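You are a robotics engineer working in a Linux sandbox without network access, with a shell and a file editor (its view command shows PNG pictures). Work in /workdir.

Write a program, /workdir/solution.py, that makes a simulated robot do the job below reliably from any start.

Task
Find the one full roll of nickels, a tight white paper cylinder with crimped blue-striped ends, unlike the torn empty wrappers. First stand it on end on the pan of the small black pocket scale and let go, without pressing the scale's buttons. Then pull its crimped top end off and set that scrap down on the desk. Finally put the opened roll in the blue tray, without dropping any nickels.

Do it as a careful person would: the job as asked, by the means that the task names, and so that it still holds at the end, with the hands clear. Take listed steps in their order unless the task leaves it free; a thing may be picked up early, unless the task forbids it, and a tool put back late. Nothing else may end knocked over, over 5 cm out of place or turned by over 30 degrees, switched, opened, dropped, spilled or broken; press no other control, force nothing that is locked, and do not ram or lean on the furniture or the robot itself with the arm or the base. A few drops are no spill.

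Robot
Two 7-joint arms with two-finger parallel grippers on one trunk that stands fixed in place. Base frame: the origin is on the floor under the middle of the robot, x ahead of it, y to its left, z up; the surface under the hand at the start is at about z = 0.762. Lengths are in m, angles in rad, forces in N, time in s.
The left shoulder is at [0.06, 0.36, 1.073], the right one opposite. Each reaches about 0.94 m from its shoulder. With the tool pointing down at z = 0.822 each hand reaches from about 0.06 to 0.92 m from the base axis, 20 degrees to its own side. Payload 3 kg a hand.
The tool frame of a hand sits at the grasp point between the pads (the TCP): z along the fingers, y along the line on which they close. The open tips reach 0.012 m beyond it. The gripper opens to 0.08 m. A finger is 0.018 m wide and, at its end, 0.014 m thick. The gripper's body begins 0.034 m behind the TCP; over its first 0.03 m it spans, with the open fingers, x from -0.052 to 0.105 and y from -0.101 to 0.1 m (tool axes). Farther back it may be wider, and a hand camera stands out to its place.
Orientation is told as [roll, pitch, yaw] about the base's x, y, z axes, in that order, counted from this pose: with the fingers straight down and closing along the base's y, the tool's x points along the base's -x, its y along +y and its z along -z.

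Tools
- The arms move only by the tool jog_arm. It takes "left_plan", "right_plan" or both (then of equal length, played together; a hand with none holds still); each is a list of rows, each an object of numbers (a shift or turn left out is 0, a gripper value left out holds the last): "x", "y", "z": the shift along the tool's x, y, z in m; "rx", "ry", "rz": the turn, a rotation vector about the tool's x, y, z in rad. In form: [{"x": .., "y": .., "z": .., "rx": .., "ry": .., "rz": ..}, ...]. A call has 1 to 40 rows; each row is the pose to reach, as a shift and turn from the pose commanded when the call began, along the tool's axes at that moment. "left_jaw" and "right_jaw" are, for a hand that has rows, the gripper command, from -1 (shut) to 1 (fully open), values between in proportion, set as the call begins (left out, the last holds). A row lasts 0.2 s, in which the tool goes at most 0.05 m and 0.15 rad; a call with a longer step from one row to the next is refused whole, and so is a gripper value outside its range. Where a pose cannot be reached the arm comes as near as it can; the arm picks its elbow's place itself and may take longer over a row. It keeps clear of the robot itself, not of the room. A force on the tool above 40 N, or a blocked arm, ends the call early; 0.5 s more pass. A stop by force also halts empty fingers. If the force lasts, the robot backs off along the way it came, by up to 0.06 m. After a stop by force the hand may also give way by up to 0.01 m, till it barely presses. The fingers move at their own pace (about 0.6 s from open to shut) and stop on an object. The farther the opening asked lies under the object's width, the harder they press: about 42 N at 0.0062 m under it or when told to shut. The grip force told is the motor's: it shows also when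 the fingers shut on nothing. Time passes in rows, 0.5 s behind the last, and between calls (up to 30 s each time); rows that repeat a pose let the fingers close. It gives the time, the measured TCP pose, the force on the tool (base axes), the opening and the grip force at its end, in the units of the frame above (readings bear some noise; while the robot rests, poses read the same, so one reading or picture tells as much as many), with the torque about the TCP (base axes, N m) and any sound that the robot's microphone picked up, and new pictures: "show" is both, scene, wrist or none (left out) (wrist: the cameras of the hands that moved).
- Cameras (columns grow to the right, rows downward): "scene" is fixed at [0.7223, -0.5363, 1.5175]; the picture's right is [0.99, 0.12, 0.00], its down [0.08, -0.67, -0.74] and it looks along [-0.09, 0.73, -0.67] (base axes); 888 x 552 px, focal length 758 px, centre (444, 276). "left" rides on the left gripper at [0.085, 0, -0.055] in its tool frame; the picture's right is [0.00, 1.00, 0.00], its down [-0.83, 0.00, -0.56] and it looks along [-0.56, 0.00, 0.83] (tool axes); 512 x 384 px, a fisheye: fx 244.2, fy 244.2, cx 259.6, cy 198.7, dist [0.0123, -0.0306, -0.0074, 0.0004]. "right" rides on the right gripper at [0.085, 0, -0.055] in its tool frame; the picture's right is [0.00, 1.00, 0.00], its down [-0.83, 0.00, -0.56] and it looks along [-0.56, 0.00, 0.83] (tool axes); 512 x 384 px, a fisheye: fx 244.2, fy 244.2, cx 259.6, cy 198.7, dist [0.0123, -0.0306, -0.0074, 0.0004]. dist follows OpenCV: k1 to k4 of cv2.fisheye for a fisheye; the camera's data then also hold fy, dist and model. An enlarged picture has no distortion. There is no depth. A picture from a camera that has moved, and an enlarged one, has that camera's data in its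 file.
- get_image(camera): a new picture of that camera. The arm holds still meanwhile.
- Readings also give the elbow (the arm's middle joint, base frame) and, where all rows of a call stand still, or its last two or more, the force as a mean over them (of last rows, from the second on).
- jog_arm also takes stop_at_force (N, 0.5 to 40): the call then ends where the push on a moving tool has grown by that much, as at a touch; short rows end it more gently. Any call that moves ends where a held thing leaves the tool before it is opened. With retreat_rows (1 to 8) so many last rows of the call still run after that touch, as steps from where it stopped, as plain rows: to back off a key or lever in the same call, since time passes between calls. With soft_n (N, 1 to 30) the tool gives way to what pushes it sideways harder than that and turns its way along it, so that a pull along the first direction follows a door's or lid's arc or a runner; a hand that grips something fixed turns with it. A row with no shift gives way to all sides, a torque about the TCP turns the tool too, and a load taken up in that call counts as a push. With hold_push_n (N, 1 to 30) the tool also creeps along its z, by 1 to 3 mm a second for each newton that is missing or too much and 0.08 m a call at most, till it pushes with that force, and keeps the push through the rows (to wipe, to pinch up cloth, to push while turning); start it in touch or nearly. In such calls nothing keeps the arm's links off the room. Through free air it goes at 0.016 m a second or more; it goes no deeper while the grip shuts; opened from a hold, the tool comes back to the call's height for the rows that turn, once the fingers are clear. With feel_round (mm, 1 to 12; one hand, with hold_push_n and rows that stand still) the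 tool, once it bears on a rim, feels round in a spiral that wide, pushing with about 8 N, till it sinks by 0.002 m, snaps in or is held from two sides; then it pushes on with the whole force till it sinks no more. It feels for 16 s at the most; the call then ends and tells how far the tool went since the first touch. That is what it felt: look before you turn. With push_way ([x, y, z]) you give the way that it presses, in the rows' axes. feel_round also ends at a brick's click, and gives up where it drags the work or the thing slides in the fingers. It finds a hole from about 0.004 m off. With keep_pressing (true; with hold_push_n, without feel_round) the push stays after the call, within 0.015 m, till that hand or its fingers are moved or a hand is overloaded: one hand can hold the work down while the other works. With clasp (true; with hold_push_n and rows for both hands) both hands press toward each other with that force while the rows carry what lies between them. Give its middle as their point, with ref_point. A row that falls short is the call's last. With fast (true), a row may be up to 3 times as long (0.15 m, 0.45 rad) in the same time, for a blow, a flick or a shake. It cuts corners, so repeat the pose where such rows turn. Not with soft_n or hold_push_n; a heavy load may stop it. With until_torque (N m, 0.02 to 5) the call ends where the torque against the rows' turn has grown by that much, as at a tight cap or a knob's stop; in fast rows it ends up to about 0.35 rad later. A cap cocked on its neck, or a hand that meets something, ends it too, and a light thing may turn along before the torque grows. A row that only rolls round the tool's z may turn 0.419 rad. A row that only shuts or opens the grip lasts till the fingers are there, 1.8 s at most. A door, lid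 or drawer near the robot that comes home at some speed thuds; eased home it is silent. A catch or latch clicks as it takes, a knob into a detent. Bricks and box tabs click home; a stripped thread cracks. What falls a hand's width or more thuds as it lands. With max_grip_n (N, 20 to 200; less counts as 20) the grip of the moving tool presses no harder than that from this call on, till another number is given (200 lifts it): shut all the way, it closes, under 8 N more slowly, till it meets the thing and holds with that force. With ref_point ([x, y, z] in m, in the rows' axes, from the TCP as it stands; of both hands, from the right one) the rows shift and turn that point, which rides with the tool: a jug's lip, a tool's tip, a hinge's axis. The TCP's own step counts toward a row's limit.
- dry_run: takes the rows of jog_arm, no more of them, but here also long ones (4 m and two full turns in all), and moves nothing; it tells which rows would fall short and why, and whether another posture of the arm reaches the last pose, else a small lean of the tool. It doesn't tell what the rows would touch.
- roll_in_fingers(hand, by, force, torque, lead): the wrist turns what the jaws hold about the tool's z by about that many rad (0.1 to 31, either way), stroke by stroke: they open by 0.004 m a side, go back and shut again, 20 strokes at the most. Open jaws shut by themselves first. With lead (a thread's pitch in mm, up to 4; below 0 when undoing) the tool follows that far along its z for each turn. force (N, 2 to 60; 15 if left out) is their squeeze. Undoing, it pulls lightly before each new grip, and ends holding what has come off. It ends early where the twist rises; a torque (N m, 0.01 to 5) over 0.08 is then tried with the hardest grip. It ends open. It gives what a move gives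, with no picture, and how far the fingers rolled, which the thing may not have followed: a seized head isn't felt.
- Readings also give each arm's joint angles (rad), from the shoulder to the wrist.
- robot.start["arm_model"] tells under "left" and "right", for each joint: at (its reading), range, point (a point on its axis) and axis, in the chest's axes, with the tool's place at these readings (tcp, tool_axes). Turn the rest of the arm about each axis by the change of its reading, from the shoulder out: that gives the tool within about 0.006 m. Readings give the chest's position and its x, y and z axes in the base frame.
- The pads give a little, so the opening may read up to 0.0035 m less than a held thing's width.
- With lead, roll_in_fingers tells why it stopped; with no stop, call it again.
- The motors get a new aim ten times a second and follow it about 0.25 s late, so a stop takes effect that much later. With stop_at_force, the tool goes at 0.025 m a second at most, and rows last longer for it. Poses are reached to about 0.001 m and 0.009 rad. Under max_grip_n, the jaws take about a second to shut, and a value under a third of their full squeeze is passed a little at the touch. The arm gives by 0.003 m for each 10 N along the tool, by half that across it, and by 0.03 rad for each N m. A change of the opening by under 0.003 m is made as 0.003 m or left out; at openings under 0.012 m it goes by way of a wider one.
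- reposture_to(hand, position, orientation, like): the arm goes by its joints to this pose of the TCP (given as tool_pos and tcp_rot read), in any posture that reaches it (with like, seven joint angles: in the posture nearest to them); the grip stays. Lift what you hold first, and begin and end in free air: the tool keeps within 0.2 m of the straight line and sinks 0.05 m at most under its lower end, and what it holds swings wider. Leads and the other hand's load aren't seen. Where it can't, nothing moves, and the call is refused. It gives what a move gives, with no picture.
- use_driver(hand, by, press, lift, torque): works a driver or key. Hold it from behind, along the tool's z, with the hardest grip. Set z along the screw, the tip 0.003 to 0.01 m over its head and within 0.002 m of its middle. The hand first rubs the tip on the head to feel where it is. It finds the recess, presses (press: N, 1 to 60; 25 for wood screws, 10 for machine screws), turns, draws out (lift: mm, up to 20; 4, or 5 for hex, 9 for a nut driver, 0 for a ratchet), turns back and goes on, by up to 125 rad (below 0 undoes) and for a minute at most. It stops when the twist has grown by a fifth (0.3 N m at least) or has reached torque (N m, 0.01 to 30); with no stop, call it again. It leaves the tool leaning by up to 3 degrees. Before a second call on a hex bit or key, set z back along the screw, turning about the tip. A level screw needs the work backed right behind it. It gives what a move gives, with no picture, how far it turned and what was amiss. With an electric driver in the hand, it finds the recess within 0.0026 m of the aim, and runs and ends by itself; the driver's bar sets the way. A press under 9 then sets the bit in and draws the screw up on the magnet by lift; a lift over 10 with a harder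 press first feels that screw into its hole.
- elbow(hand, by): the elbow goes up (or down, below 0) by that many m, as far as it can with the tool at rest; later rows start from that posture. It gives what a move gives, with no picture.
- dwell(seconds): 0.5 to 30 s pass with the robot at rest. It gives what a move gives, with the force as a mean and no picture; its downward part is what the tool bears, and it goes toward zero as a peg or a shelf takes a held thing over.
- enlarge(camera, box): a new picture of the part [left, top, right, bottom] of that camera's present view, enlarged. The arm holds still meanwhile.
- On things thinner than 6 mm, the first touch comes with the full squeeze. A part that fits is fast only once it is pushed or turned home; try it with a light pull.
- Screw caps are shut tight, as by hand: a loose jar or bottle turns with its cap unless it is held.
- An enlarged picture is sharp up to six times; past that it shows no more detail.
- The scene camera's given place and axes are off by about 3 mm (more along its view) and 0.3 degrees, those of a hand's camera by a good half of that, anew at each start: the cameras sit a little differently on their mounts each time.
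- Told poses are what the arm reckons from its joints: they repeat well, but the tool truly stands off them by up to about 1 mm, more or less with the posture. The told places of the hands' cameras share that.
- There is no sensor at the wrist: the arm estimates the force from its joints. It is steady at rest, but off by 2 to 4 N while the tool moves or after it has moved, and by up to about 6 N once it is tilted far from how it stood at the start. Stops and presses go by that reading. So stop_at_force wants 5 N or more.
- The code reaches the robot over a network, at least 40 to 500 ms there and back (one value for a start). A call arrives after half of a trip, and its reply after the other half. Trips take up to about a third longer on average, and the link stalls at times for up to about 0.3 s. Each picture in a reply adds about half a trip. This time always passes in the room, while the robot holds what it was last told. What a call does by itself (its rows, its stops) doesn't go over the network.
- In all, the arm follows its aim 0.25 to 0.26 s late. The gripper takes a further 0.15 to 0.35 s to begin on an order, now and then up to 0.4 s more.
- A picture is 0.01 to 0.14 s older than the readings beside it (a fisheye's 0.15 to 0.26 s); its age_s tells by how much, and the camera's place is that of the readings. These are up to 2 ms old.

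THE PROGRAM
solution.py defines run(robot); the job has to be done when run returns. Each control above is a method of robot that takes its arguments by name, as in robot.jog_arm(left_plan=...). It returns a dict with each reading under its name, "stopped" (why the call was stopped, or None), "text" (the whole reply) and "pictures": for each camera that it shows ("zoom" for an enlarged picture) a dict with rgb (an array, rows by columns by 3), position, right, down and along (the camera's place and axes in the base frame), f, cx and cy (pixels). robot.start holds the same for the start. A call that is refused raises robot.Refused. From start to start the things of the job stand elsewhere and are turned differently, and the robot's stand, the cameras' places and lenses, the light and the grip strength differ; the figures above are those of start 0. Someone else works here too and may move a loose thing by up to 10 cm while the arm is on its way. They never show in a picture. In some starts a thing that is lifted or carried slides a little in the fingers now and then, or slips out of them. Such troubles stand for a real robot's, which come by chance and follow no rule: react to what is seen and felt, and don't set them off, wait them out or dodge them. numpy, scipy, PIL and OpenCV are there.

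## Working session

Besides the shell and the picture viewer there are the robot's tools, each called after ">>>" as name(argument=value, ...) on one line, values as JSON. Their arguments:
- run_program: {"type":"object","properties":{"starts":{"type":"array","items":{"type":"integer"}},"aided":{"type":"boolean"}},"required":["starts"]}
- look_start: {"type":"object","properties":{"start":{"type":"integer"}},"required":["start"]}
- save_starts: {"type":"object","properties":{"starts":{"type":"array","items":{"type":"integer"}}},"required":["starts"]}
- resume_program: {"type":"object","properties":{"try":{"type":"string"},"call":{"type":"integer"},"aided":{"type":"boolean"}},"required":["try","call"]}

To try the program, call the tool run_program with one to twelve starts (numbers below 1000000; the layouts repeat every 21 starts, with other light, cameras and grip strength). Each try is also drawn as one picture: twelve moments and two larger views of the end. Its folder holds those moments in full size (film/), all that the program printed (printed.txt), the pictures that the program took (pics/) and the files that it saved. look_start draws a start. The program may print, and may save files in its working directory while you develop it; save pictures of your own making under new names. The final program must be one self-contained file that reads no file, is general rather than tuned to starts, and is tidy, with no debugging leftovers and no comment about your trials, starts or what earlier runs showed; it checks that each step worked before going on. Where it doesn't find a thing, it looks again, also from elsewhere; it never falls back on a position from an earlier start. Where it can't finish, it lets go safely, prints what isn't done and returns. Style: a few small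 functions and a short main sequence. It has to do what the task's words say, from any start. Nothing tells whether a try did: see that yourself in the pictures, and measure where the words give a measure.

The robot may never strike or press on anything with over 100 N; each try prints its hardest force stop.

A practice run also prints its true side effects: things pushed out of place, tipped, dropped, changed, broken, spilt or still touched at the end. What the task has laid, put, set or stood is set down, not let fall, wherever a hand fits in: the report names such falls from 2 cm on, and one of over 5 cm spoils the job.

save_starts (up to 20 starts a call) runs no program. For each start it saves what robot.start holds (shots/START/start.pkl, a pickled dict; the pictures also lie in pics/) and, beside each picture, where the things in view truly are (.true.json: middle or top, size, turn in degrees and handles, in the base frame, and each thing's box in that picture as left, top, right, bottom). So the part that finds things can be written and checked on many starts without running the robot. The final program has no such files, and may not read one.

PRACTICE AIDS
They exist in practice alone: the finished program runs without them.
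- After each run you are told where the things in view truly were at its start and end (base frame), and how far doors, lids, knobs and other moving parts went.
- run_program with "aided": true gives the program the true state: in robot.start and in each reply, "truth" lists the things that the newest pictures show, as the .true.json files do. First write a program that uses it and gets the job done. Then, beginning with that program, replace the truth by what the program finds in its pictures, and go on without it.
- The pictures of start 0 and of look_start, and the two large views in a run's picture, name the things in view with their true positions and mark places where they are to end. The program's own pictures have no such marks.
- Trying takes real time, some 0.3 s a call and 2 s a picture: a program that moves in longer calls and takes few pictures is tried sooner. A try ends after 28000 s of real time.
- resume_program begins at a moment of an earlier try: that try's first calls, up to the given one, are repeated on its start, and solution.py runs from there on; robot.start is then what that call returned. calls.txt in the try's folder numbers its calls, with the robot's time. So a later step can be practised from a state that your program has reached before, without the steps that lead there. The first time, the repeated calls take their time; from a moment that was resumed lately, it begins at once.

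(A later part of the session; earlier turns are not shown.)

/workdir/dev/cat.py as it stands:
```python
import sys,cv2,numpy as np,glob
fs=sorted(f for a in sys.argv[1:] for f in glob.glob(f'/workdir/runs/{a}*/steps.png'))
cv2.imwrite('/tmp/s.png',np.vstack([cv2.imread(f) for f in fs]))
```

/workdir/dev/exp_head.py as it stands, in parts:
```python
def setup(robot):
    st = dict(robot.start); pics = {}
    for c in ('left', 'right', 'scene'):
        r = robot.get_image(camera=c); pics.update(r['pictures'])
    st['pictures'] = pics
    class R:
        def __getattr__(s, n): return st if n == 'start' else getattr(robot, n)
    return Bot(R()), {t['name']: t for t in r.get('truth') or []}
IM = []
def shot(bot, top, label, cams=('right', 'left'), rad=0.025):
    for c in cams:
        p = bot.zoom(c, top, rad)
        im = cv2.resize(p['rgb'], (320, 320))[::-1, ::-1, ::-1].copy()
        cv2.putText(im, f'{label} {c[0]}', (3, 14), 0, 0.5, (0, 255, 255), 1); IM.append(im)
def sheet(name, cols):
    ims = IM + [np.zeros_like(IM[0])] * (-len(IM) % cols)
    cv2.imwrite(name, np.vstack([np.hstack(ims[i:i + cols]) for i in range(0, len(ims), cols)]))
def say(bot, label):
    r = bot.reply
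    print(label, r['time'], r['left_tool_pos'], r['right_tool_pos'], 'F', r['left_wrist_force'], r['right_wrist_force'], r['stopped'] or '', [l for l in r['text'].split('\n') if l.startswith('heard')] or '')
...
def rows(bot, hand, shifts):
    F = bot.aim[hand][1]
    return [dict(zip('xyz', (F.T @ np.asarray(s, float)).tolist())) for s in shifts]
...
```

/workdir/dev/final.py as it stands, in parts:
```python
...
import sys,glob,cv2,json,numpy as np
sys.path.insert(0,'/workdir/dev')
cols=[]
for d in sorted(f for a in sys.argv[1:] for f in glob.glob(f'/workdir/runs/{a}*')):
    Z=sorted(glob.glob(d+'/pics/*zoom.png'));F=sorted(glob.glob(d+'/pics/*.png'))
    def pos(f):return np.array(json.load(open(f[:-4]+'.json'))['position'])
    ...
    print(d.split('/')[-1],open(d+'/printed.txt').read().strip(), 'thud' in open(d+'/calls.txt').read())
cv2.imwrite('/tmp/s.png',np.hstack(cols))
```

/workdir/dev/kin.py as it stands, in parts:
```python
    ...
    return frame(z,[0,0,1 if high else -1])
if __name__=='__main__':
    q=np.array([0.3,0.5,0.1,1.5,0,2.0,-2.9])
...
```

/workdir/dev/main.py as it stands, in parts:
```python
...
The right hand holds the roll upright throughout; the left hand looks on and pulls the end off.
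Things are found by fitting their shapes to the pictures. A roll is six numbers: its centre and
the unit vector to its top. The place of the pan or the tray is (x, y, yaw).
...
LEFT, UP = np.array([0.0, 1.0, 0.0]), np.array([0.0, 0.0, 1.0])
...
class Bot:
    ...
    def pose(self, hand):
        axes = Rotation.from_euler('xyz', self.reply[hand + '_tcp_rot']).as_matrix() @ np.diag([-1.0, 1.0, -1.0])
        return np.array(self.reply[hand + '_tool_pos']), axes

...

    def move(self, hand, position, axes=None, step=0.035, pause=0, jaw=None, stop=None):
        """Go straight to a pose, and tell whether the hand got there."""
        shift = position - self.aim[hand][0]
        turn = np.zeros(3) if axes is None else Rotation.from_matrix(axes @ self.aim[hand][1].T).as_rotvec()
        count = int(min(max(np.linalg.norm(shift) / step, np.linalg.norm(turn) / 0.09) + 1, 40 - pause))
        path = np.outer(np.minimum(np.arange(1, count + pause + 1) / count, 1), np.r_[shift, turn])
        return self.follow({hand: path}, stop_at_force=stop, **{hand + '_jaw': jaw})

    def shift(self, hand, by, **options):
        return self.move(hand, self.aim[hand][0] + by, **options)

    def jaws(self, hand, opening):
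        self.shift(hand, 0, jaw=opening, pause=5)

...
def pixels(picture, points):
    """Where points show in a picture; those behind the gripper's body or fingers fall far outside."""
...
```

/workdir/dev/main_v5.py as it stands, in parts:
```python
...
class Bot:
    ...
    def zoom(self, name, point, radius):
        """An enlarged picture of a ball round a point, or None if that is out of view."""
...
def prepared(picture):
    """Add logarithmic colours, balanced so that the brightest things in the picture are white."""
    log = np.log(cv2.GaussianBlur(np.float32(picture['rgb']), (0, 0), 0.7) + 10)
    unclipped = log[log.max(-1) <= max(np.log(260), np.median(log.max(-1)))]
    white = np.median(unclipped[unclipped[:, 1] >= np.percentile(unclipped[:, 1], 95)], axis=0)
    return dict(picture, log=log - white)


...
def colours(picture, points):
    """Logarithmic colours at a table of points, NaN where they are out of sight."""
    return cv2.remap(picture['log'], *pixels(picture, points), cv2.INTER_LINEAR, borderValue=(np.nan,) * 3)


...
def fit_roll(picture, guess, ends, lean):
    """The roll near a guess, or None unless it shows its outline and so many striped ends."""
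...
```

```bash
cd /workdir && cat > dev/exp_film.py <<'E'

def frame(p, top, label, size=160, rad=0.02):
    u, v = np.ravel(pixels(p, top[None])); h = p['f'] * rad / np.linalg.norm(top - p['position'])
    M = np.array([[2 * h / size, 0, u - h], [0, 2 * h / size, v - h]], np.float32)
    im = cv2.warpAffine(np.ascontiguousarray(p['rgb']), M, (size, size), flags=cv2.INTER_CUBIC | cv2.WARP_INVERSE_MAP)[::-1, ::-1, ::-1].copy()
    cv2.putText(im, label, (3, 14), 0, 0.45, (0, 255, 255), 1); return im
def run(robot):
    bot, T = setup(robot)
    top = bot.pose('left')[0] - 0.024 * UP - 0.0035 * LEFT
    bot.shift('left', 0.002 * UP, step=0.001); say(bot, 13)
    bot.jaws('left', -1)
    shot(bot, top, 13); IM.clear()
    r = robot.jog_arm(left_plan=rows(bot, 'left', [LIFT * UP]), right_plan=[dict(x=0.0)], show='wrist')
    R = [r] + [robot.get_image(camera=c) for c in ['left'] * 16]
    print([k for k in R[1]], R[1]['text'][:300])
    for q in R:
        for c, p in q['pictures'].items():
            IM.append(frame(p, top, f"{c[0]} {q.get('time')} {p.get('age_s')}"))
    sheet('steps.png', 9)
LIFT = 0.004
E
cat dev/main.py dev/exp_head.py dev/exp_film.py > solution.py; sed -n 43,50p runs/036_start161989/calls.txt; sed -n 1,12p runs/036_start161989/calls.txt
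```

```text
43 48.5 s enlarge
44 49.9 s jog_arm
45 51.8 s jog_arm
46 54.0 s jog_arm
47 56.9 s jog_arm
48 58.1 s jog_arm
49 60.0 s jog_arm
50 64.4 s jog_arm
1 1.4 s jog_arm
2 1.4 s get_image
3 3.0 s jog_arm
4 3.0 s get_image
5 3.9 s jog_arm
6 4.0 s get_image
7 4.6 s enlarge
8 7.3 s jog_arm
9 7.3 s enlarge
10 8.6 s jog_arm
11 8.7 s enlarge
12 10.3 s jog_arm
```

>>> resume_program(try="036_start161989", call=47)

```text
start 161989: the program ran to its end; ended at 62 s after 24 calls; force stops 0; side effects: roll is still touched; roll/cap is still touched; picture: runs/038_start161989/film.png
truly, at the start (base frame, m): nickel roll middle [0.873, -0.057, 0.803], turned -90.0 degrees; scale pan top [0.75, 0.17, 0.78], turned -90.0 degrees; coin tray middle [0.547, -0.036, 0.776], turned -70.0 degrees; scale power button middle [0.678, 0.198, 0.775], slid to -0.0 (shut 0.0, open 0.002); scale tare button middle [0.678, 0.142, 0.775], slid to -0.0 (shut 0.0, open 0.002); focus ring middle [0.788, 0.34, 0.896], turned to 0.0 degrees (shut 0.0, open 180.0); pocket scale middle [0.73, 0.17, 0.767], turned -90.0 degrees; scale pan middle [0.75, 0.17, 0.779], slid to 0.0 (shut 0.0, open 0.003); microscope power button middle [0.742, 0.285, 0.777], slid to -0.0 (shut 0.0, open 0.002); coin microscope middle [0.8, 0.34, 0.896], turned -90.0 degrees; nickel middle [0.648, -0.251, 0.763], turned -90.0 degrees; nickel middle [0.65, -0.31, 0.763], turned -80.0 degrees; coin case lid middle [0.569, 0.485, 0.785], turned to -0.0 degrees (shut 0.0, open 105.0); nickel middle [0.602, 0.469, 0.773], turned -70.0 degrees; nickel middle [0.651, -0.187, 0.763], turned -10.0 degrees; nickel middle [0.65, -0.377, 0.763], turned -100.0 degrees
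truly, at the end (base frame, m): nickel roll middle [0.545, -0.043, 1.021], turned -20.0 degrees; scale pan top [0.75, 0.17, 0.78], turned -90.0 degrees; coin tray middle [0.547, -0.036, 0.776], turned -70.0 degrees; crimped wrapper end middle [0.544, -0.043, 1.071], turned -20.0 degrees; nickel middle [0.644, -0.086, 0.763], turned -15.0 degrees; nickel middle [0.646, -0.11, 0.763], turned -20.0 degrees; nickel middle [0.648, -0.136, 0.763], turned -12.0 degrees; nickel middle [0.649, -0.163, 0.763], turned -5.0 degrees; nickel middle [0.651, -0.187, 0.763], turned -10.0 degrees; scale tare button middle [0.678, 0.142, 0.775], slid to -0.0 (shut 0.0, open 0.002); nickel middle [0.648, -0.251, 0.763], turned -90.0 degrees; scale power button middle [0.678, 0.198, 0.775], slid to -0.0 (shut 0.0, open 0.002); pocket scale middle [0.73, 0.17, 0.767], turned -90.0 degrees; scale pan middle [0.75, 0.17, 0.779], slid to 0.0 (shut 0.0, open 0.003); nickel middle [0.65, -0.31, 0.763], turned -80.0 degrees; large loupe lens middle [0.734, -0.287, 0.771], turned to -145.0 degrees (shut 0.0, open -170.0)
truly, parts that move: scale power button slides from 0 (shut) to 2 (open) mm: -0 at the start, -0 to -0 on the way, -0 at the end; scale tare button slides from 0 (shut) to 2 (open) mm: -0 at the start, -0 to -0 on the way, -0 at the end; focus ring turns from 0 (shut) to 180 (open) degrees: 0 at the start, 0 to 0 on the way, 0 at the end; scale pan slides from 0 (shut) to 3 (open) mm: 0 at the start, 0 to 2.8 on the way, 0 at the end; microscope power button slides from 0 (shut) to 2 (open) mm: -0 at the start, -0 to -0 on the way, -0 at the end; coin case lid turns from 0 (shut) to 105 (open) degrees: -0 at the start, -0 to -0 on the way, -0 at the end; large loupe lens turns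 from 0 (shut) to -170 (open) degrees: -145 at the start, -145 to -145 on the way, -145 at the end
13 58.3 [0.5436, -0.0377, 1.0789] [0.5444, -0.046, 1.0291] F [-0.9, 1.7, -4.1] [0.4, 2.0, -2.7]  
['stopped', 'text', 'taken', 'pictures'] taken
```

View /workdir/runs/038_start161989/steps.png

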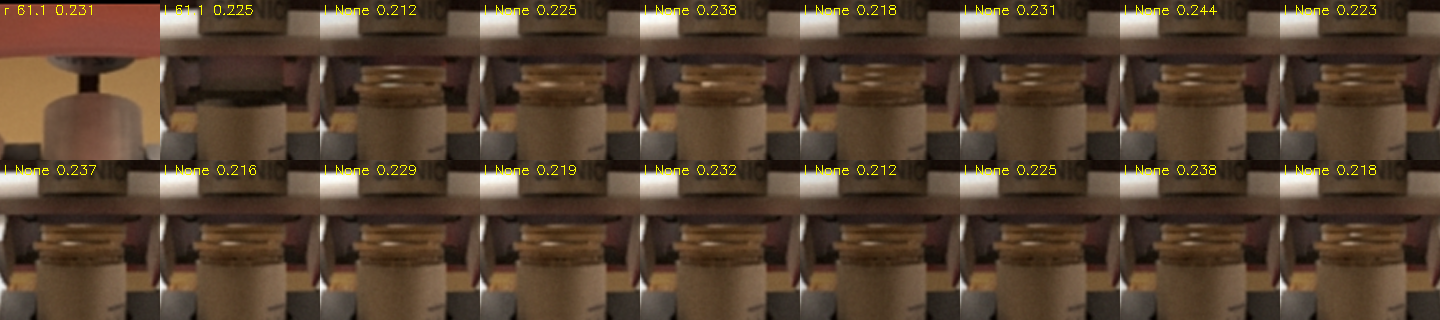

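```bash
cd /workdir && tail -20 runs/038_start161989/calls.txt | tr '\n' ';'
```

```text
52 60.1 s jog_arm;53 60.1 s enlarge;54 60.2 s enlarge;55 61.1 s jog_arm;56 61.2 s get_image;57 61.3 s get_image;58 61.4 s get_image;59 61.4 s get_image;60 61.5 s get_image;61 61.6 s get_image;62 61.7 s get_image;63 61.8 s get_image;64 61.8 s get_image;65 61.9 s get_image;66 62.0 s get_image;67 62.1 s get_image;68 62.2 s get_image;69 62.2 s get_image;70 62.3 s get_image;71 62.4 s get_image;
```

```bash
cd /workdir && cat > dev/exp_re.py <<'E'

def run(robot):
    bot, T = setup(robot)
    top = bot.pose('left')[0] - 0.024 * UP - 0.0035 * LEFT
    at = 0.011
    for to in (0.013, 0.0145, 0.017, 0.012, 0.010, 0.017):
        bot.shift('left', (to - at) * UP, step=0.001, pause=3); at = to
        say(bot, to); shot(bot, top, to, rad=0.02)
    IM[:] = [cv2.resize(i, (240, 240), interpolation=cv2.INTER_AREA) for i in IM[::2] + IM[1::2]]
    sheet('steps.png', 6)
E
cat dev/main.py dev/exp_head.py dev/exp_re.py > solution.py
```

```text
(no output)
```

>>> resume_program(try="036_start161989", call=47)

```text
start 161989: the program ran to its end; ended at 70 s after 21 calls; force stops 0; side effects: roll is still touched; roll/cap is still touched; rollcoin was dropped, not set down; picture: runs/039_start161989/film.png
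truly, at the start (base frame, m): nickel roll middle [0.873, -0.057, 0.803], turned -90.0 degrees; scale pan top [0.75, 0.17, 0.78], turned -90.0 degrees; coin tray middle [0.547, -0.036, 0.776], turned -70.0 degrees; scale power button middle [0.678, 0.198, 0.775], slid to -0.0 (shut 0.0, open 0.002); scale tare button middle [0.678, 0.142, 0.775], slid to -0.0 (shut 0.0, open 0.002); focus ring middle [0.788, 0.34, 0.896], turned to 0.0 degrees (shut 0.0, open 180.0); pocket scale middle [0.73, 0.17, 0.767], turned -90.0 degrees; scale pan middle [0.75, 0.17, 0.779], slid to 0.0 (shut 0.0, open 0.003); microscope power button middle [0.742, 0.285, 0.777], slid to -0.0 (shut 0.0, open 0.002); coin microscope middle [0.8, 0.34, 0.896], turned -90.0 degrees; nickel middle [0.648, -0.251, 0.763], turned -90.0 degrees; nickel middle [0.65, -0.31, 0.763], turned -80.0 degrees; coin case lid middle [0.569, 0.485, 0.785], turned to -0.0 degrees (shut 0.0, open 105.0); nickel middle [0.602, 0.469, 0.773], turned -70.0 degrees; nickel middle [0.651, -0.187, 0.763], turned -10.0 degrees; nickel middle [0.65, -0.377, 0.763], turned -100.0 degrees
truly, at the end (base frame, m): nickel roll middle [0.545, -0.043, 1.021], turned -20.0 degrees; scale pan top [0.75, 0.17, 0.78], turned -90.0 degrees; coin tray middle [0.547, -0.036, 0.776], turned -70.0 degrees; crimped wrapper end middle [0.544, -0.043, 1.071], turned -20.0 degrees; nickel middle [0.644, -0.086, 0.763], turned -15.0 degrees; nickel middle [0.646, -0.11, 0.763], turned -20.0 degrees; nickel middle [0.648, -0.136, 0.763], turned -12.0 degrees; nickel middle [0.649, -0.163, 0.763], turned -5.0 degrees; nickel middle [0.651, -0.187, 0.763], turned -10.0 degrees; scale tare button middle [0.678, 0.142, 0.775], slid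 to -0.0 (shut 0.0, open 0.002); nickel middle [0.648, -0.251, 0.763], turned -90.0 degrees; scale power button middle [0.678, 0.198, 0.775], slid to -0.0 (shut 0.0, open 0.002); pocket scale middle [0.73, 0.17, 0.767], turned -90.0 degrees; scale pan middle [0.75, 0.17, 0.779], slid to 0.0 (shut 0.0, open 0.003); nickel middle [0.65, -0.31, 0.763], turned -80.0 degrees; large loupe lens middle [0.734, -0.287, 0.771], turned to -145.0 degrees (shut 0.0, open -170.0)
truly, parts that move: scale power button slides from 0 (shut) to 2 (open) mm: -0 at the start, -0 to -0 on the way, -0 at the end; scale tare button slides from 0 (shut) to 2 (open) mm: -0 at the start, -0 to -0 on the way, -0 at the end; focus ring turns from 0 (shut) to 180 (open) degrees: 0 at the start, 0 to 0 on the way, 0 at the end; scale pan slides from 0 (shut) to 3 (open) mm: 0 at the start, 0 to 0 on the way, 0 at the end; microscope power button slides from 0 (shut) to 2 (open) mm: -0 at the start, -0 to -0 on the way, -0 at the end; coin case lid turns from 0 (shut) to 105 (open) degrees: -0 at the start, -0 to -0 on the way, -0 at the end; large loupe lens turns from 0 (shut) to -170 (open) degrees: -145 at the start, -145 to -145 on the way, -145 at the end
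0.013 58.9 [0.5438, -0.0376, 1.0788] [0.5444, -0.046, 1.0291] F [-1.0, 1.8, -4.1] [0.4, 2.2, -2.7]  
0.0145 60.7 [0.5437, -0.0377, 1.0798] [0.5444, -0.046, 1.0291] F [-0.5, 1.9, -3.9] [0.4, 2.1, -2.6]  
0.017 62.7 [0.5438, -0.0376, 1.0825] [0.5444, -0.046, 1.0291] F [0.0, 2.2, -3.7] [0.3, 0.3, -3.1]  ['heard: thud']
0.012 65.1 [0.5439, -0.038, 1.078] [0.5444, -0.046, 1.0291] F [-0.4, 1.2, -1.8] [0.3, 0.3, -3.1]  
0.01 67.1 [0.544, -0.0376, 1.0762] [0.5443, -0.046, 1.029] F [-0.2, 1.3, -1.4] [-0.2, -0.2, -4.2]  
0.017 69.9 [0.5438, -0.0376, 1.0825] [0.5444, -0.046, 1.0291] F [-0.4, 2.1, -2.1] [0.4, -0.1, -3.8]
```

View /workdir/runs/039_start161989/steps.png

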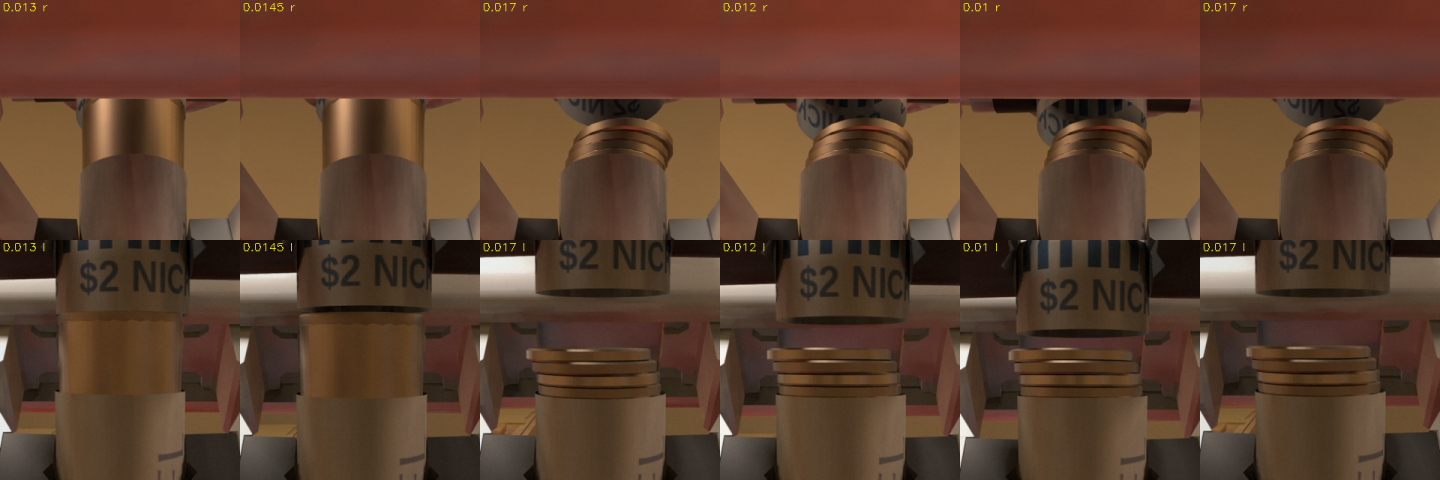

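```bash
cd /workdir && python3 - <<'E'
import cv2,glob,numpy as np
ims=[]
for a,k in [('018',(2,3)),('021',(0,1)),('022',(0,1)),('019',(0,1))]:
    im=cv2.imread(glob.glob(f'runs/{a}*/steps.png')[0])[:320]
    ims.append(np.vstack([im[:,320*i:320*i+320] for i in k]))
cv2.imwrite('/tmp/f.png',np.hstack(ims))
E
for a in 018 021 022; do sed -n 48,54p runs/$a*/calls.txt | tr '\n' ';'; echo; done; cat runs/021*/pics/*right.json | tail -30 | tr -d '\n ' | tail -c 700
```

```text
48 60.4 s jog_arm;49 60.5 s enlarge;50 60.8 s enlarge;51 61.7 s jog_arm;52 61.9 s enlarge;53 62.1 s enlarge;54 62.3 s enlarge;
48 60.4 s jog_arm;49 60.5 s enlarge;50 60.8 s enlarge;51 61.7 s jog_arm;52 61.9 s enlarge;53 62.1 s enlarge;
48 60.4 s jog_arm;49 60.5 s enlarge;50 60.7 s enlarge;51 61.6 s jog_arm;52 61.9 s enlarge;53 62.1 s enlarge;
{"position":[0.5409,-0.1627,0.8205],"right":[-1.0,0.005,-0.0026],"down":[-0.0021,0.1001,0.995],"along":[0.0053,0.995,-0.1001],"f":244.2,"cx":259.6,"cy":198.7,"fy":244.2,"dist":[0.0123,-0.0306,-0.0074,0.0004],"model":"fisheye","age_s":0.221}{"position":[0.541,-0.1628,0.8206],"right":[-1.0,0.005,-0.0022],"down":[-0.0017,0.1002,0.995],"along":[0.0053,0.995,-0.1002],"f":244.2,"cx":259.6,"cy":198.7,"fy":244.2,"dist":[0.0123,-0.0306,-0.0074,0.0004],"model":"fisheye","age_s":0.209}
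```

View /tmp/f.png

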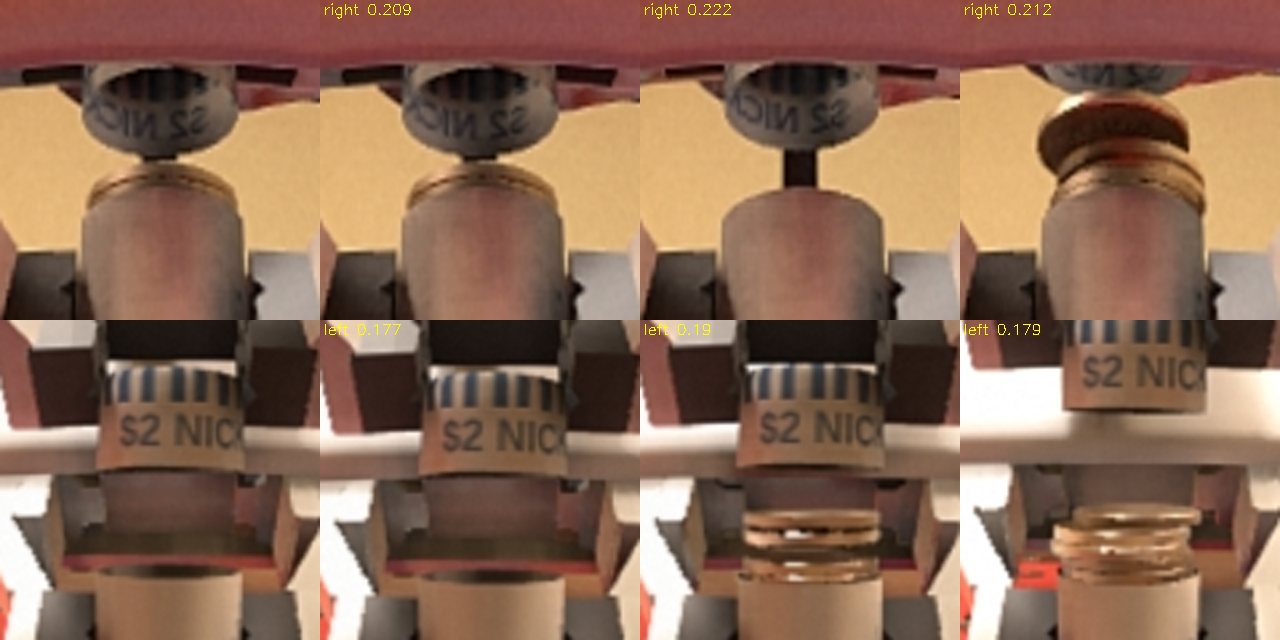

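```bash
cd /workdir && cat > dev/shear.py <<'E'
import sys,glob,json,cv2,numpy as np
sys.path.insert(0,'/workdir/dev')
import main_v5 as M
def load(f):
    p=json.load(open(f[:-4]+'.json'));p={k:(np.array(v) if isinstance(v,list) else v) for k,v in p.items()}
    p['rgb']=cv2.imread(f)[...,::-1].copy();return M.prepared(p)
def rect(p,c,half=0.022,n=110):
    g=np.linspace(-half,half,n);P=np.stack(np.broadcast_arrays(g[None],g[::-1,None],0),-1)+c
    return cv2.remap(p['rgb'],*M.pixels(p,P),cv2.INTER_AREA)
def top(p,c):
    a=np.linspace(-0.3,np.pi+0.3,40);d=np.c_[np.cos(a),np.sin(a),0*a]
    g=np.arange(-0.012,0.012,0.0002);O=np.stack(np.broadcast_arrays(g[:,None],g[None],0),-1).reshape(-1,1,3)
    i,o=(M.colours(p,c+O+r*d) for r in (0.0101,0.0111))
    s=np.tanh(np.linalg.norm(i-o,axis=-1)/0.6).mean(1)
    return O[np.nanargmax(s),0,:2]
if __name__=='__main__':
    ims=[];S=[]
    for d in sorted(f for a in sys.argv[1:] for f in glob.glob(f'/workdir/runs/{a}*')):
        Z=sorted(glob.glob(d+'/pics/*zoom.png'));p=load(Z[-1])
        ray=p['along']+(p['rgb'].shape[1]/2-p['cx'])/p['f']*p['right']+(p['rgb'].shape[0]/2-p['cy'])/p['f']*p['down']
        c=p['position']+ray*(0.8067-p['position'][2])/ray[2]
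        r=M.fit_roll(p,np.r_[c,0,0,1],1,0)
        if r is None or ray[2]>-0.2: print(d,'none');continue
        c=np.r_[r[:2],r[2]-0.0397+0.0749];o=top(p,c);S.append(o*1000)
        im=rect(p,c)[...,::-1].copy();cv2.circle(im,(55,55),26,(0,255,0),1);cv2.circle(im,(int(55+o[0]*2500),int(55-o[1]*2500)),26,(0,0,255),1)
        cv2.putText(im,d.split('start')[-1],(1,106),0,0.35,(0,255,255),1);ims.append(im)
    S=np.array(S);print(np.median(S,0));print(np.round(S-np.median(S,0),1).tolist())
    ims+=[np.zeros_like(ims[0])]*(-len(ims)%12)
    cv2.imwrite('/tmp/s.png',np.vstack([np.hstack(ims[i:i+12]) for i in range(0,len(ims),12)]))
E
python3 dev/shear.py 026 027 031 032 035 036 037
```

```text
/workdir/runs/026_start10373 none
/workdir/runs/026_start1040 none
/workdir/runs/026_start2077 none
/workdir/runs/026_start3114 none
/workdir/runs/026_start4151 none
/workdir/runs/026_start5188 none
/workdir/runs/026_start6225 none
/workdir/runs/026_start7262 none
/workdir/runs/026_start8299 none
/workdir/runs/026_start9336 none
/workdir/runs/032_start271118 none
/workdir/runs/037_start352484 none
[-1.2 -2.8]
[[1.2, 2.0], [0.6, -6.0], [1.4, -3.4], [2.0, 2.2], [1.2, -7.2], [-0.6, 1.2], [-0.6, 3.2], [0.0, -1.8], [-2.2, 6.6], [-1.8, -1.6], [0.2, -0.6], [0.0, 3.0], [-3.8, -3.4], [2.6, 6.8], [-0.8, -2.2], [0.8, 3.2], [0.8, -3.8], [-0.2, 3.2], [1.4, 0.4], [-1.2, 0.0], [-0.8, -2.8], [-1.2, 0.4], [-6.2, 2.4], [1.0, -2.4], [-2.6, -0.4], [0.8, 5.0], [-0.6, 2.8], [0.6, 0.6], [1.0, 3.4], [-8.8, -9.0], [-8.2, 13.4], [1.0, -1.0], [-0.4, -1.6], [1.2, -4.2], [4.4, -1.4], [-0.6, 1.4], [0.0, -4.8], [1.4, -0.8], [-2.2, 1.4], [1.2, -0.4], [-1.6, 0.2], [1.0, -2.2], [0.6, 0.6], [0.6, 3.0], [-0.6, -3.6], [-10.8, -6.8], [5.0, 8.6]]
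```

View /tmp/s.png

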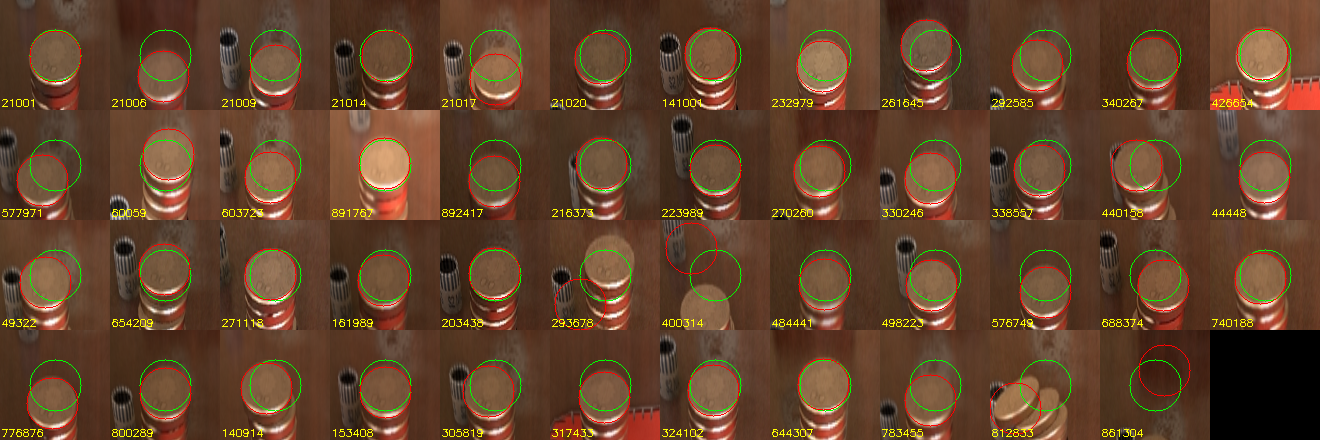

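```bash
cd /workdir && python3 - <<'E'
import cv2,numpy as np,sys
sys.path.insert(0,'dev')
from shear import *
rows=[]
for s,fs,c in [('352484',['049_left','064_left','079_left','122_left'],(0.55,0.029)),('812833',['049_left','065_left','080_left'],(0.548,-0.01)),('861304',['051_left','065_left','081_left'],(0.529,-0.037))]:
    for f in fs:
        p=load(f'runs/037_start{s}/pics/{f}.png')
        im=rect(p,np.r_[c,0.767],0.08,240)[...,::-1].copy();cv2.putText(im,s+' '+f,(3,14),0,0.5,(0,255,255),1);rows.append(im)
cv2.imwrite('/tmp/f.png',np.vstack([np.hstack(rows[:5]),np.hstack(rows[5:])]))
E
grep -E "jaws|draw_loose|pinch_and|heard" runs/035*/out.txt | cut -c1-220
```

```text
14 16.1 stand_on_scale.hold_roll.jaws right [0.8679, -0.0123, 0.8165] gap 0.0229 24.4 F [-0.3, -0.4, 0.3] [2.1, 1.4, 4.1]  
22 29.6 stand_on_scale.stand_down.release.jaws right [0.7436, 0.2121, 0.8297] gap 0.0559 0.0 F [-0.8, -1.9, 1.1] [1.1, 0.3, 1.9]  
34 42.0 pull_end_off.hold_roll.jaws right [0.7439, 0.2102, 0.8288] gap 0.0227 24.3 F [0.1, -0.8, 0.8] [3.3, 2.1, 1.7]  
44 58.3 pull_end_off.pinch_and_pull left [0.5565, -0.0271, 1.0627] gap 0.048 0.0 F [-0.2, -0.3, -1.1] [2.7, 2.5, -0.9]  
45 60.5 pull_end_off.pinch_and_pull left [0.5566, -0.0573, 1.063] gap 0.048 0.0 F [0.5, -1.5, -0.9] [2.0, 2.7, 0.4]  
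46 62.8 pull_end_off.pinch_and_pull.jaws left [0.557, -0.0574, 1.063] gap 0.0222 23.7 F [2.2, -1.7, -0.5] [-0.5, 2.8, -1.3]  
47 65.6 pull_end_off.pinch_and_pull.draw_loose left [0.5573, -0.0581, 1.0724] gap 0.0222 23.9 F [2.1, -1.0, -2.2] [2.2, 1.3, 2.5]  
48 67.0 pull_end_off.pinch_and_pull left [0.5569, -0.0575, 0.9379] gap 0.0222 23.9 F [0.7, -1.5, -0.9] [2.9, 1.5, 0.0]  ['heard: pop']
56 86.5 set_scrap_down.release.jaws left [0.4988, 0.2004, 0.7808] gap 0.0562 0.0 F [0.6, -2.1, 0.1] [1.7, 0.8, -0.2]  
66 100.0 stand_in_tray.stand_down.release.jaws right [0.5573, -0.0512, 0.8182] gap 0.0556 0.0 F [0.3, -2.2, -0.7] [2.9, 2.6, 1.5]  
```

View /tmp/f.png

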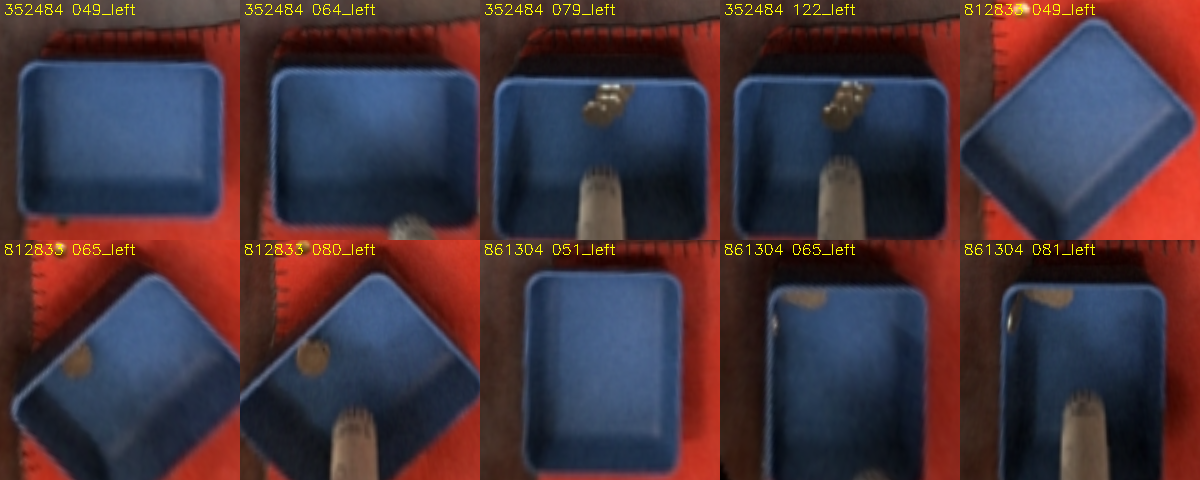

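```bash
cd /workdir && cat > dev/exp_watch.py <<'E'

def run(robot):
    bot, T = setup(robot)
    top = bot.pose('right')[0] + 0.018 * UP + 0.006 * LEFT
    for k, s in enumerate((0, 1, 2, 4, 8, 12)):
        if s: bot.reply = robot.dwell(seconds=s)
        say(bot, k); shot(bot, top, k, rad=0.025)
    IM[:] = [cv2.resize(i, (240, 240), interpolation=cv2.INTER_AREA) for i in IM[::2] + IM[1::2]]
    sheet('steps.png', 6)
E
cat dev/main.py dev/exp_head.py dev/exp_watch.py > solution.py
```

```text
(no output)
```

>>> resume_program(try="037_start352484", call=48)

```text
start 352484: the program ran to its end; ended at 107 s after 20 calls; force stops 0; side effects: roll is still touched; roll/cap is still touched; rollcoin was dropped, not set down; picture: runs/040_start352484/film.png
truly, at the start (base frame, m): nickel roll middle [0.873, -0.007, 0.803], turned -90.0 degrees; scale pan top [0.75, 0.22, 0.78], turned -90.0 degrees; coin tray middle [0.55, 0.029, 0.776], turned 180.0 degrees; nickel middle [0.648, -0.201, 0.763], turned -90.0 degrees; nickel middle [0.65, -0.26, 0.763], turned -80.0 degrees; small loupe lens middle [0.713, -0.278, 0.771], turned to -0.0 degrees (shut 0.0, open -170.0); nickel middle [0.651, -0.137, 0.763], turned -10.0 degrees; nickel middle [0.65, -0.327, 0.763], turned -100.0 degrees; folding loupe middle [0.72, -0.269, 0.771], turned -90.0 degrees; large loupe lens middle [0.734, -0.237, 0.771], turned to -145.0 degrees (shut 0.0, open -170.0); nickel middle [0.649, -0.113, 0.763], turned -5.0 degrees; nickel middle [0.649, -0.35, 0.763], turned -75.0 degrees; nickel middle [0.649, -0.373, 0.763], turned -85.0 degrees; nickel middle [0.648, -0.086, 0.763], turned -12.0 degrees; nickel middle [0.646, -0.06, 0.763], turned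 -20.0 degrees; nickel middle [0.644, -0.036, 0.763], turned -15.0 degrees
truly, at the end (base frame, m): nickel roll middle [0.544, 0.027, 0.873], turned -28.0 degrees; scale pan top [0.75, 0.22, 0.78], turned -90.0 degrees; coin tray middle [0.55, 0.029, 0.776], turned 180.0 degrees; crimped wrapper end middle [0.544, 0.028, 0.928], turned -28.0 degrees; nickel middle [0.644, -0.036, 0.763], turned -15.0 degrees; nickel middle [0.646, -0.06, 0.763], turned -20.0 degrees; nickel middle [0.648, -0.086, 0.763], turned -12.0 degrees; nickel middle [0.649, -0.113, 0.763], turned -5.0 degrees; nickel middle [0.651, -0.137, 0.763], turned -10.0 degrees; scale tare button middle [0.678, 0.192, 0.775], slid to -0.0 (shut 0.0, open 0.002); nickel middle [0.648, -0.201, 0.763], turned -90.0 degrees; scale power button middle [0.678, 0.248, 0.775], slid to -0.0 (shut 0.0, open 0.002); pocket scale middle [0.73, 0.22, 0.767], turned -90.0 degrees; scale pan middle [0.75, 0.22, 0.779], slid to 0.0 (shut 0.0, open 0.003); nickel middle [0.65, -0.26, 0.763], turned -80.0 degrees; large loupe lens middle [0.734, -0.237, 0.771], turned to -145.0 degrees (shut 0.0, open -170.0)
truly, parts that move: small loupe lens turns from 0 (shut) to -170 (open) degrees: -0 at the start, -0 to -0 on the way, -0 at the end; large loupe lens turns from 0 (shut) to -170 (open) degrees: -145 at the start, -145 to -145 on the way, -145 at the end; scale power button slides from 0 (shut) to 2 (open) mm: -0 at the start, -0 to -0 on the way, -0 at the end; focus ring turns from 0 (shut) to 180 (open) degrees: 0 at the start, 0 to 0 on the way, 0 at the end; scale tare button slides from 0 (shut) to 2 (open) mm: -0 at the start, -0 to -0 on the way, -0 at the end; coin case lid turns from 0 (shut) to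 105 (open) degrees: -0 at the start, -0 to -0 on the way, -0 at the end; scale pan slides from 0 (shut) to 3 (open) mm: 0 at the start, 0 to 2.9 on the way, 0 at the end; microscope power button slides from 0 (shut) to 2 (open) mm: -0 at the start, -0 to -0 on the way, -0 at the end
0 69.8 [0.5434, 0.0291, 0.9387] [0.5442, 0.0206, 0.882] F [0.4, -1.3, -0.2] [1.1, -1.6, -2.7]  
1 73.7 [0.5432, 0.029, 0.939] [0.5443, 0.0207, 0.8826] F [0.6, -1.1, -0.2] [0.9, -1.4, -2.5]  
2 77.4 [0.5432, 0.029, 0.939] [0.5443, 0.0207, 0.8826] F [0.6, -1.1, -0.3] [0.9, -1.6, -2.5]  
3 83.0 [0.5432, 0.029, 0.939] [0.5443, 0.0207, 0.8826] F [0.5, -1.2, -0.3] [0.8, -1.3, -2.5]  
4 92.6 [0.5432, 0.029, 0.939] [0.5443, 0.0207, 0.8827] F [0.5, -1.1, -0.3] [0.8, -1.5, -2.1]  ['heard: thud, thud']
5 106.2 [0.5432, 0.029, 0.939] [0.5443, 0.0207, 0.8827] F [0.6, -1.1, -0.3] [0.9, -1.5, -2.0]
```

View /workdir/runs/040_start352484/steps.png

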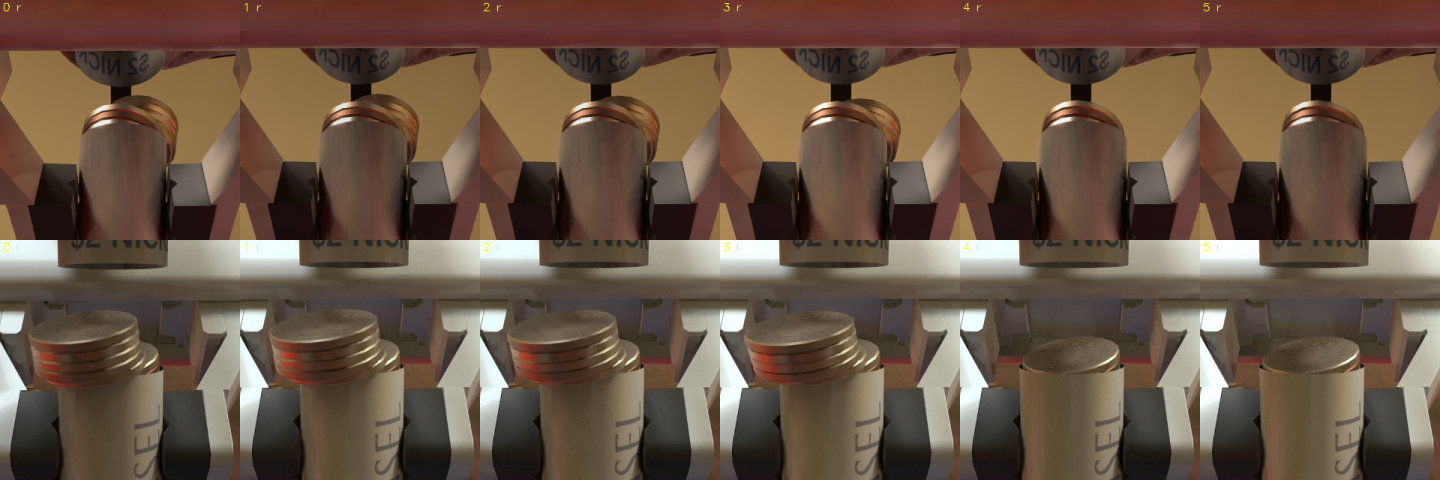

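```bash
cd /workdir && python3 - <<'E'
import cv2,glob,numpy as np
Z=sorted(glob.glob('runs/040*/pics/*zoom.png'));print(Z, cv2.imread(Z[0]).shape)
Y=sorted(glob.glob('runs/039*/pics/*zoom.png'))
X=sorted(glob.glob('runs/024*/pics/*zoom.png'))
f=lambda p:cv2.resize(cv2.imread(p)[::-1,::-1],(480,480),interpolation=cv2.INTER_CUBIC)[90:400]
cv2.imwrite('/tmp/f.png',np.vstack([np.hstack([f(Z[1]),f(Z[-1]),f(X[-1])]),np.hstack([f(Z[0]),f(Z[-2]),f(X[-2])])]))
E
```

```text
['runs/040_start352484/pics/065_zoom.png', 'runs/040_start352484/pics/066_zoom.png', 'runs/040_start352484/pics/068_zoom.png', 'runs/040_start352484/pics/069_zoom.png', 'runs/040_start352484/pics/072_zoom.png', 'runs/040_start352484/pics/073_zoom.png', 'runs/040_start352484/pics/076_zoom.png', 'runs/040_start352484/pics/077_zoom.png', 'runs/040_start352484/pics/080_zoom.png', 'runs/040_start352484/pics/081_zoom.png', 'runs/040_start352484/pics/084_zoom.png', 'runs/040_start352484/pics/085_zoom.png'] (512, 512, 3)
```

View /tmp/f.png

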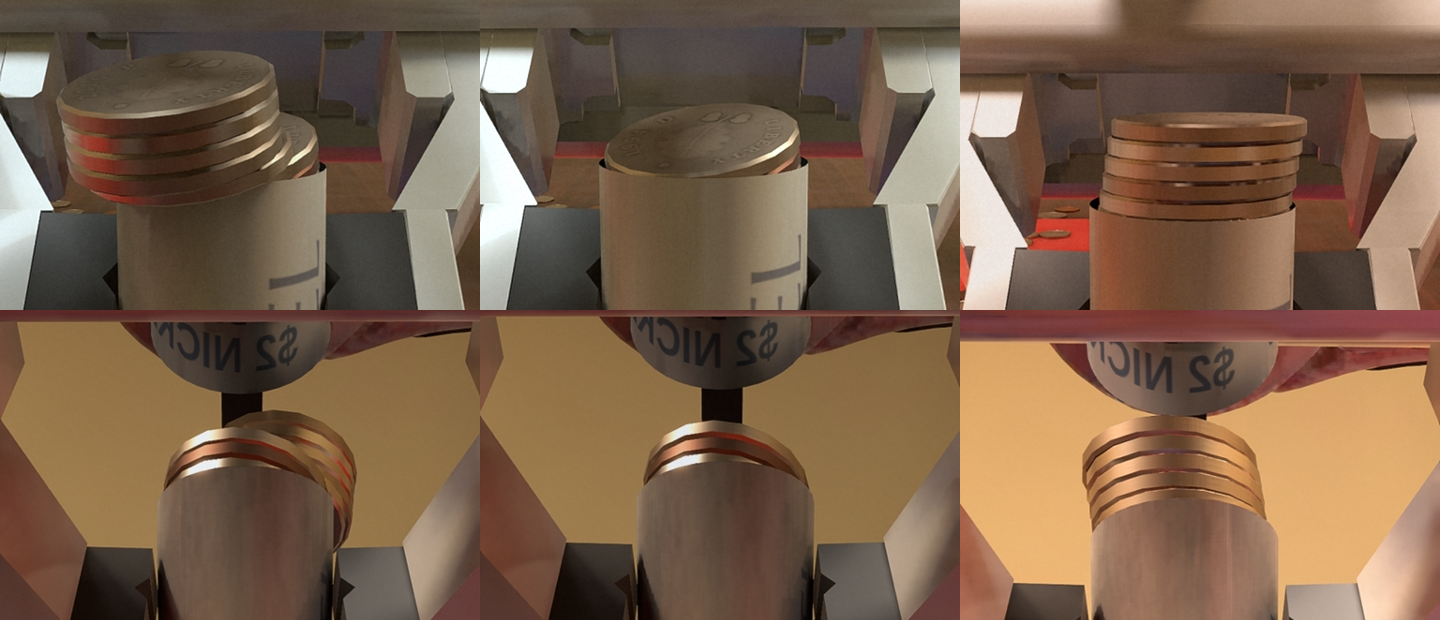

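```bash
cd /workdir && python3 - <<'E'
import cv2,glob,numpy as np
ims=[cv2.imread(glob.glob(f'runs/{a}*/film.png')[0])[600:] for a in ('039','040')]
cv2.imwrite('/tmp/f.png',np.vstack(ims))
E
```

```text
(no output)
```

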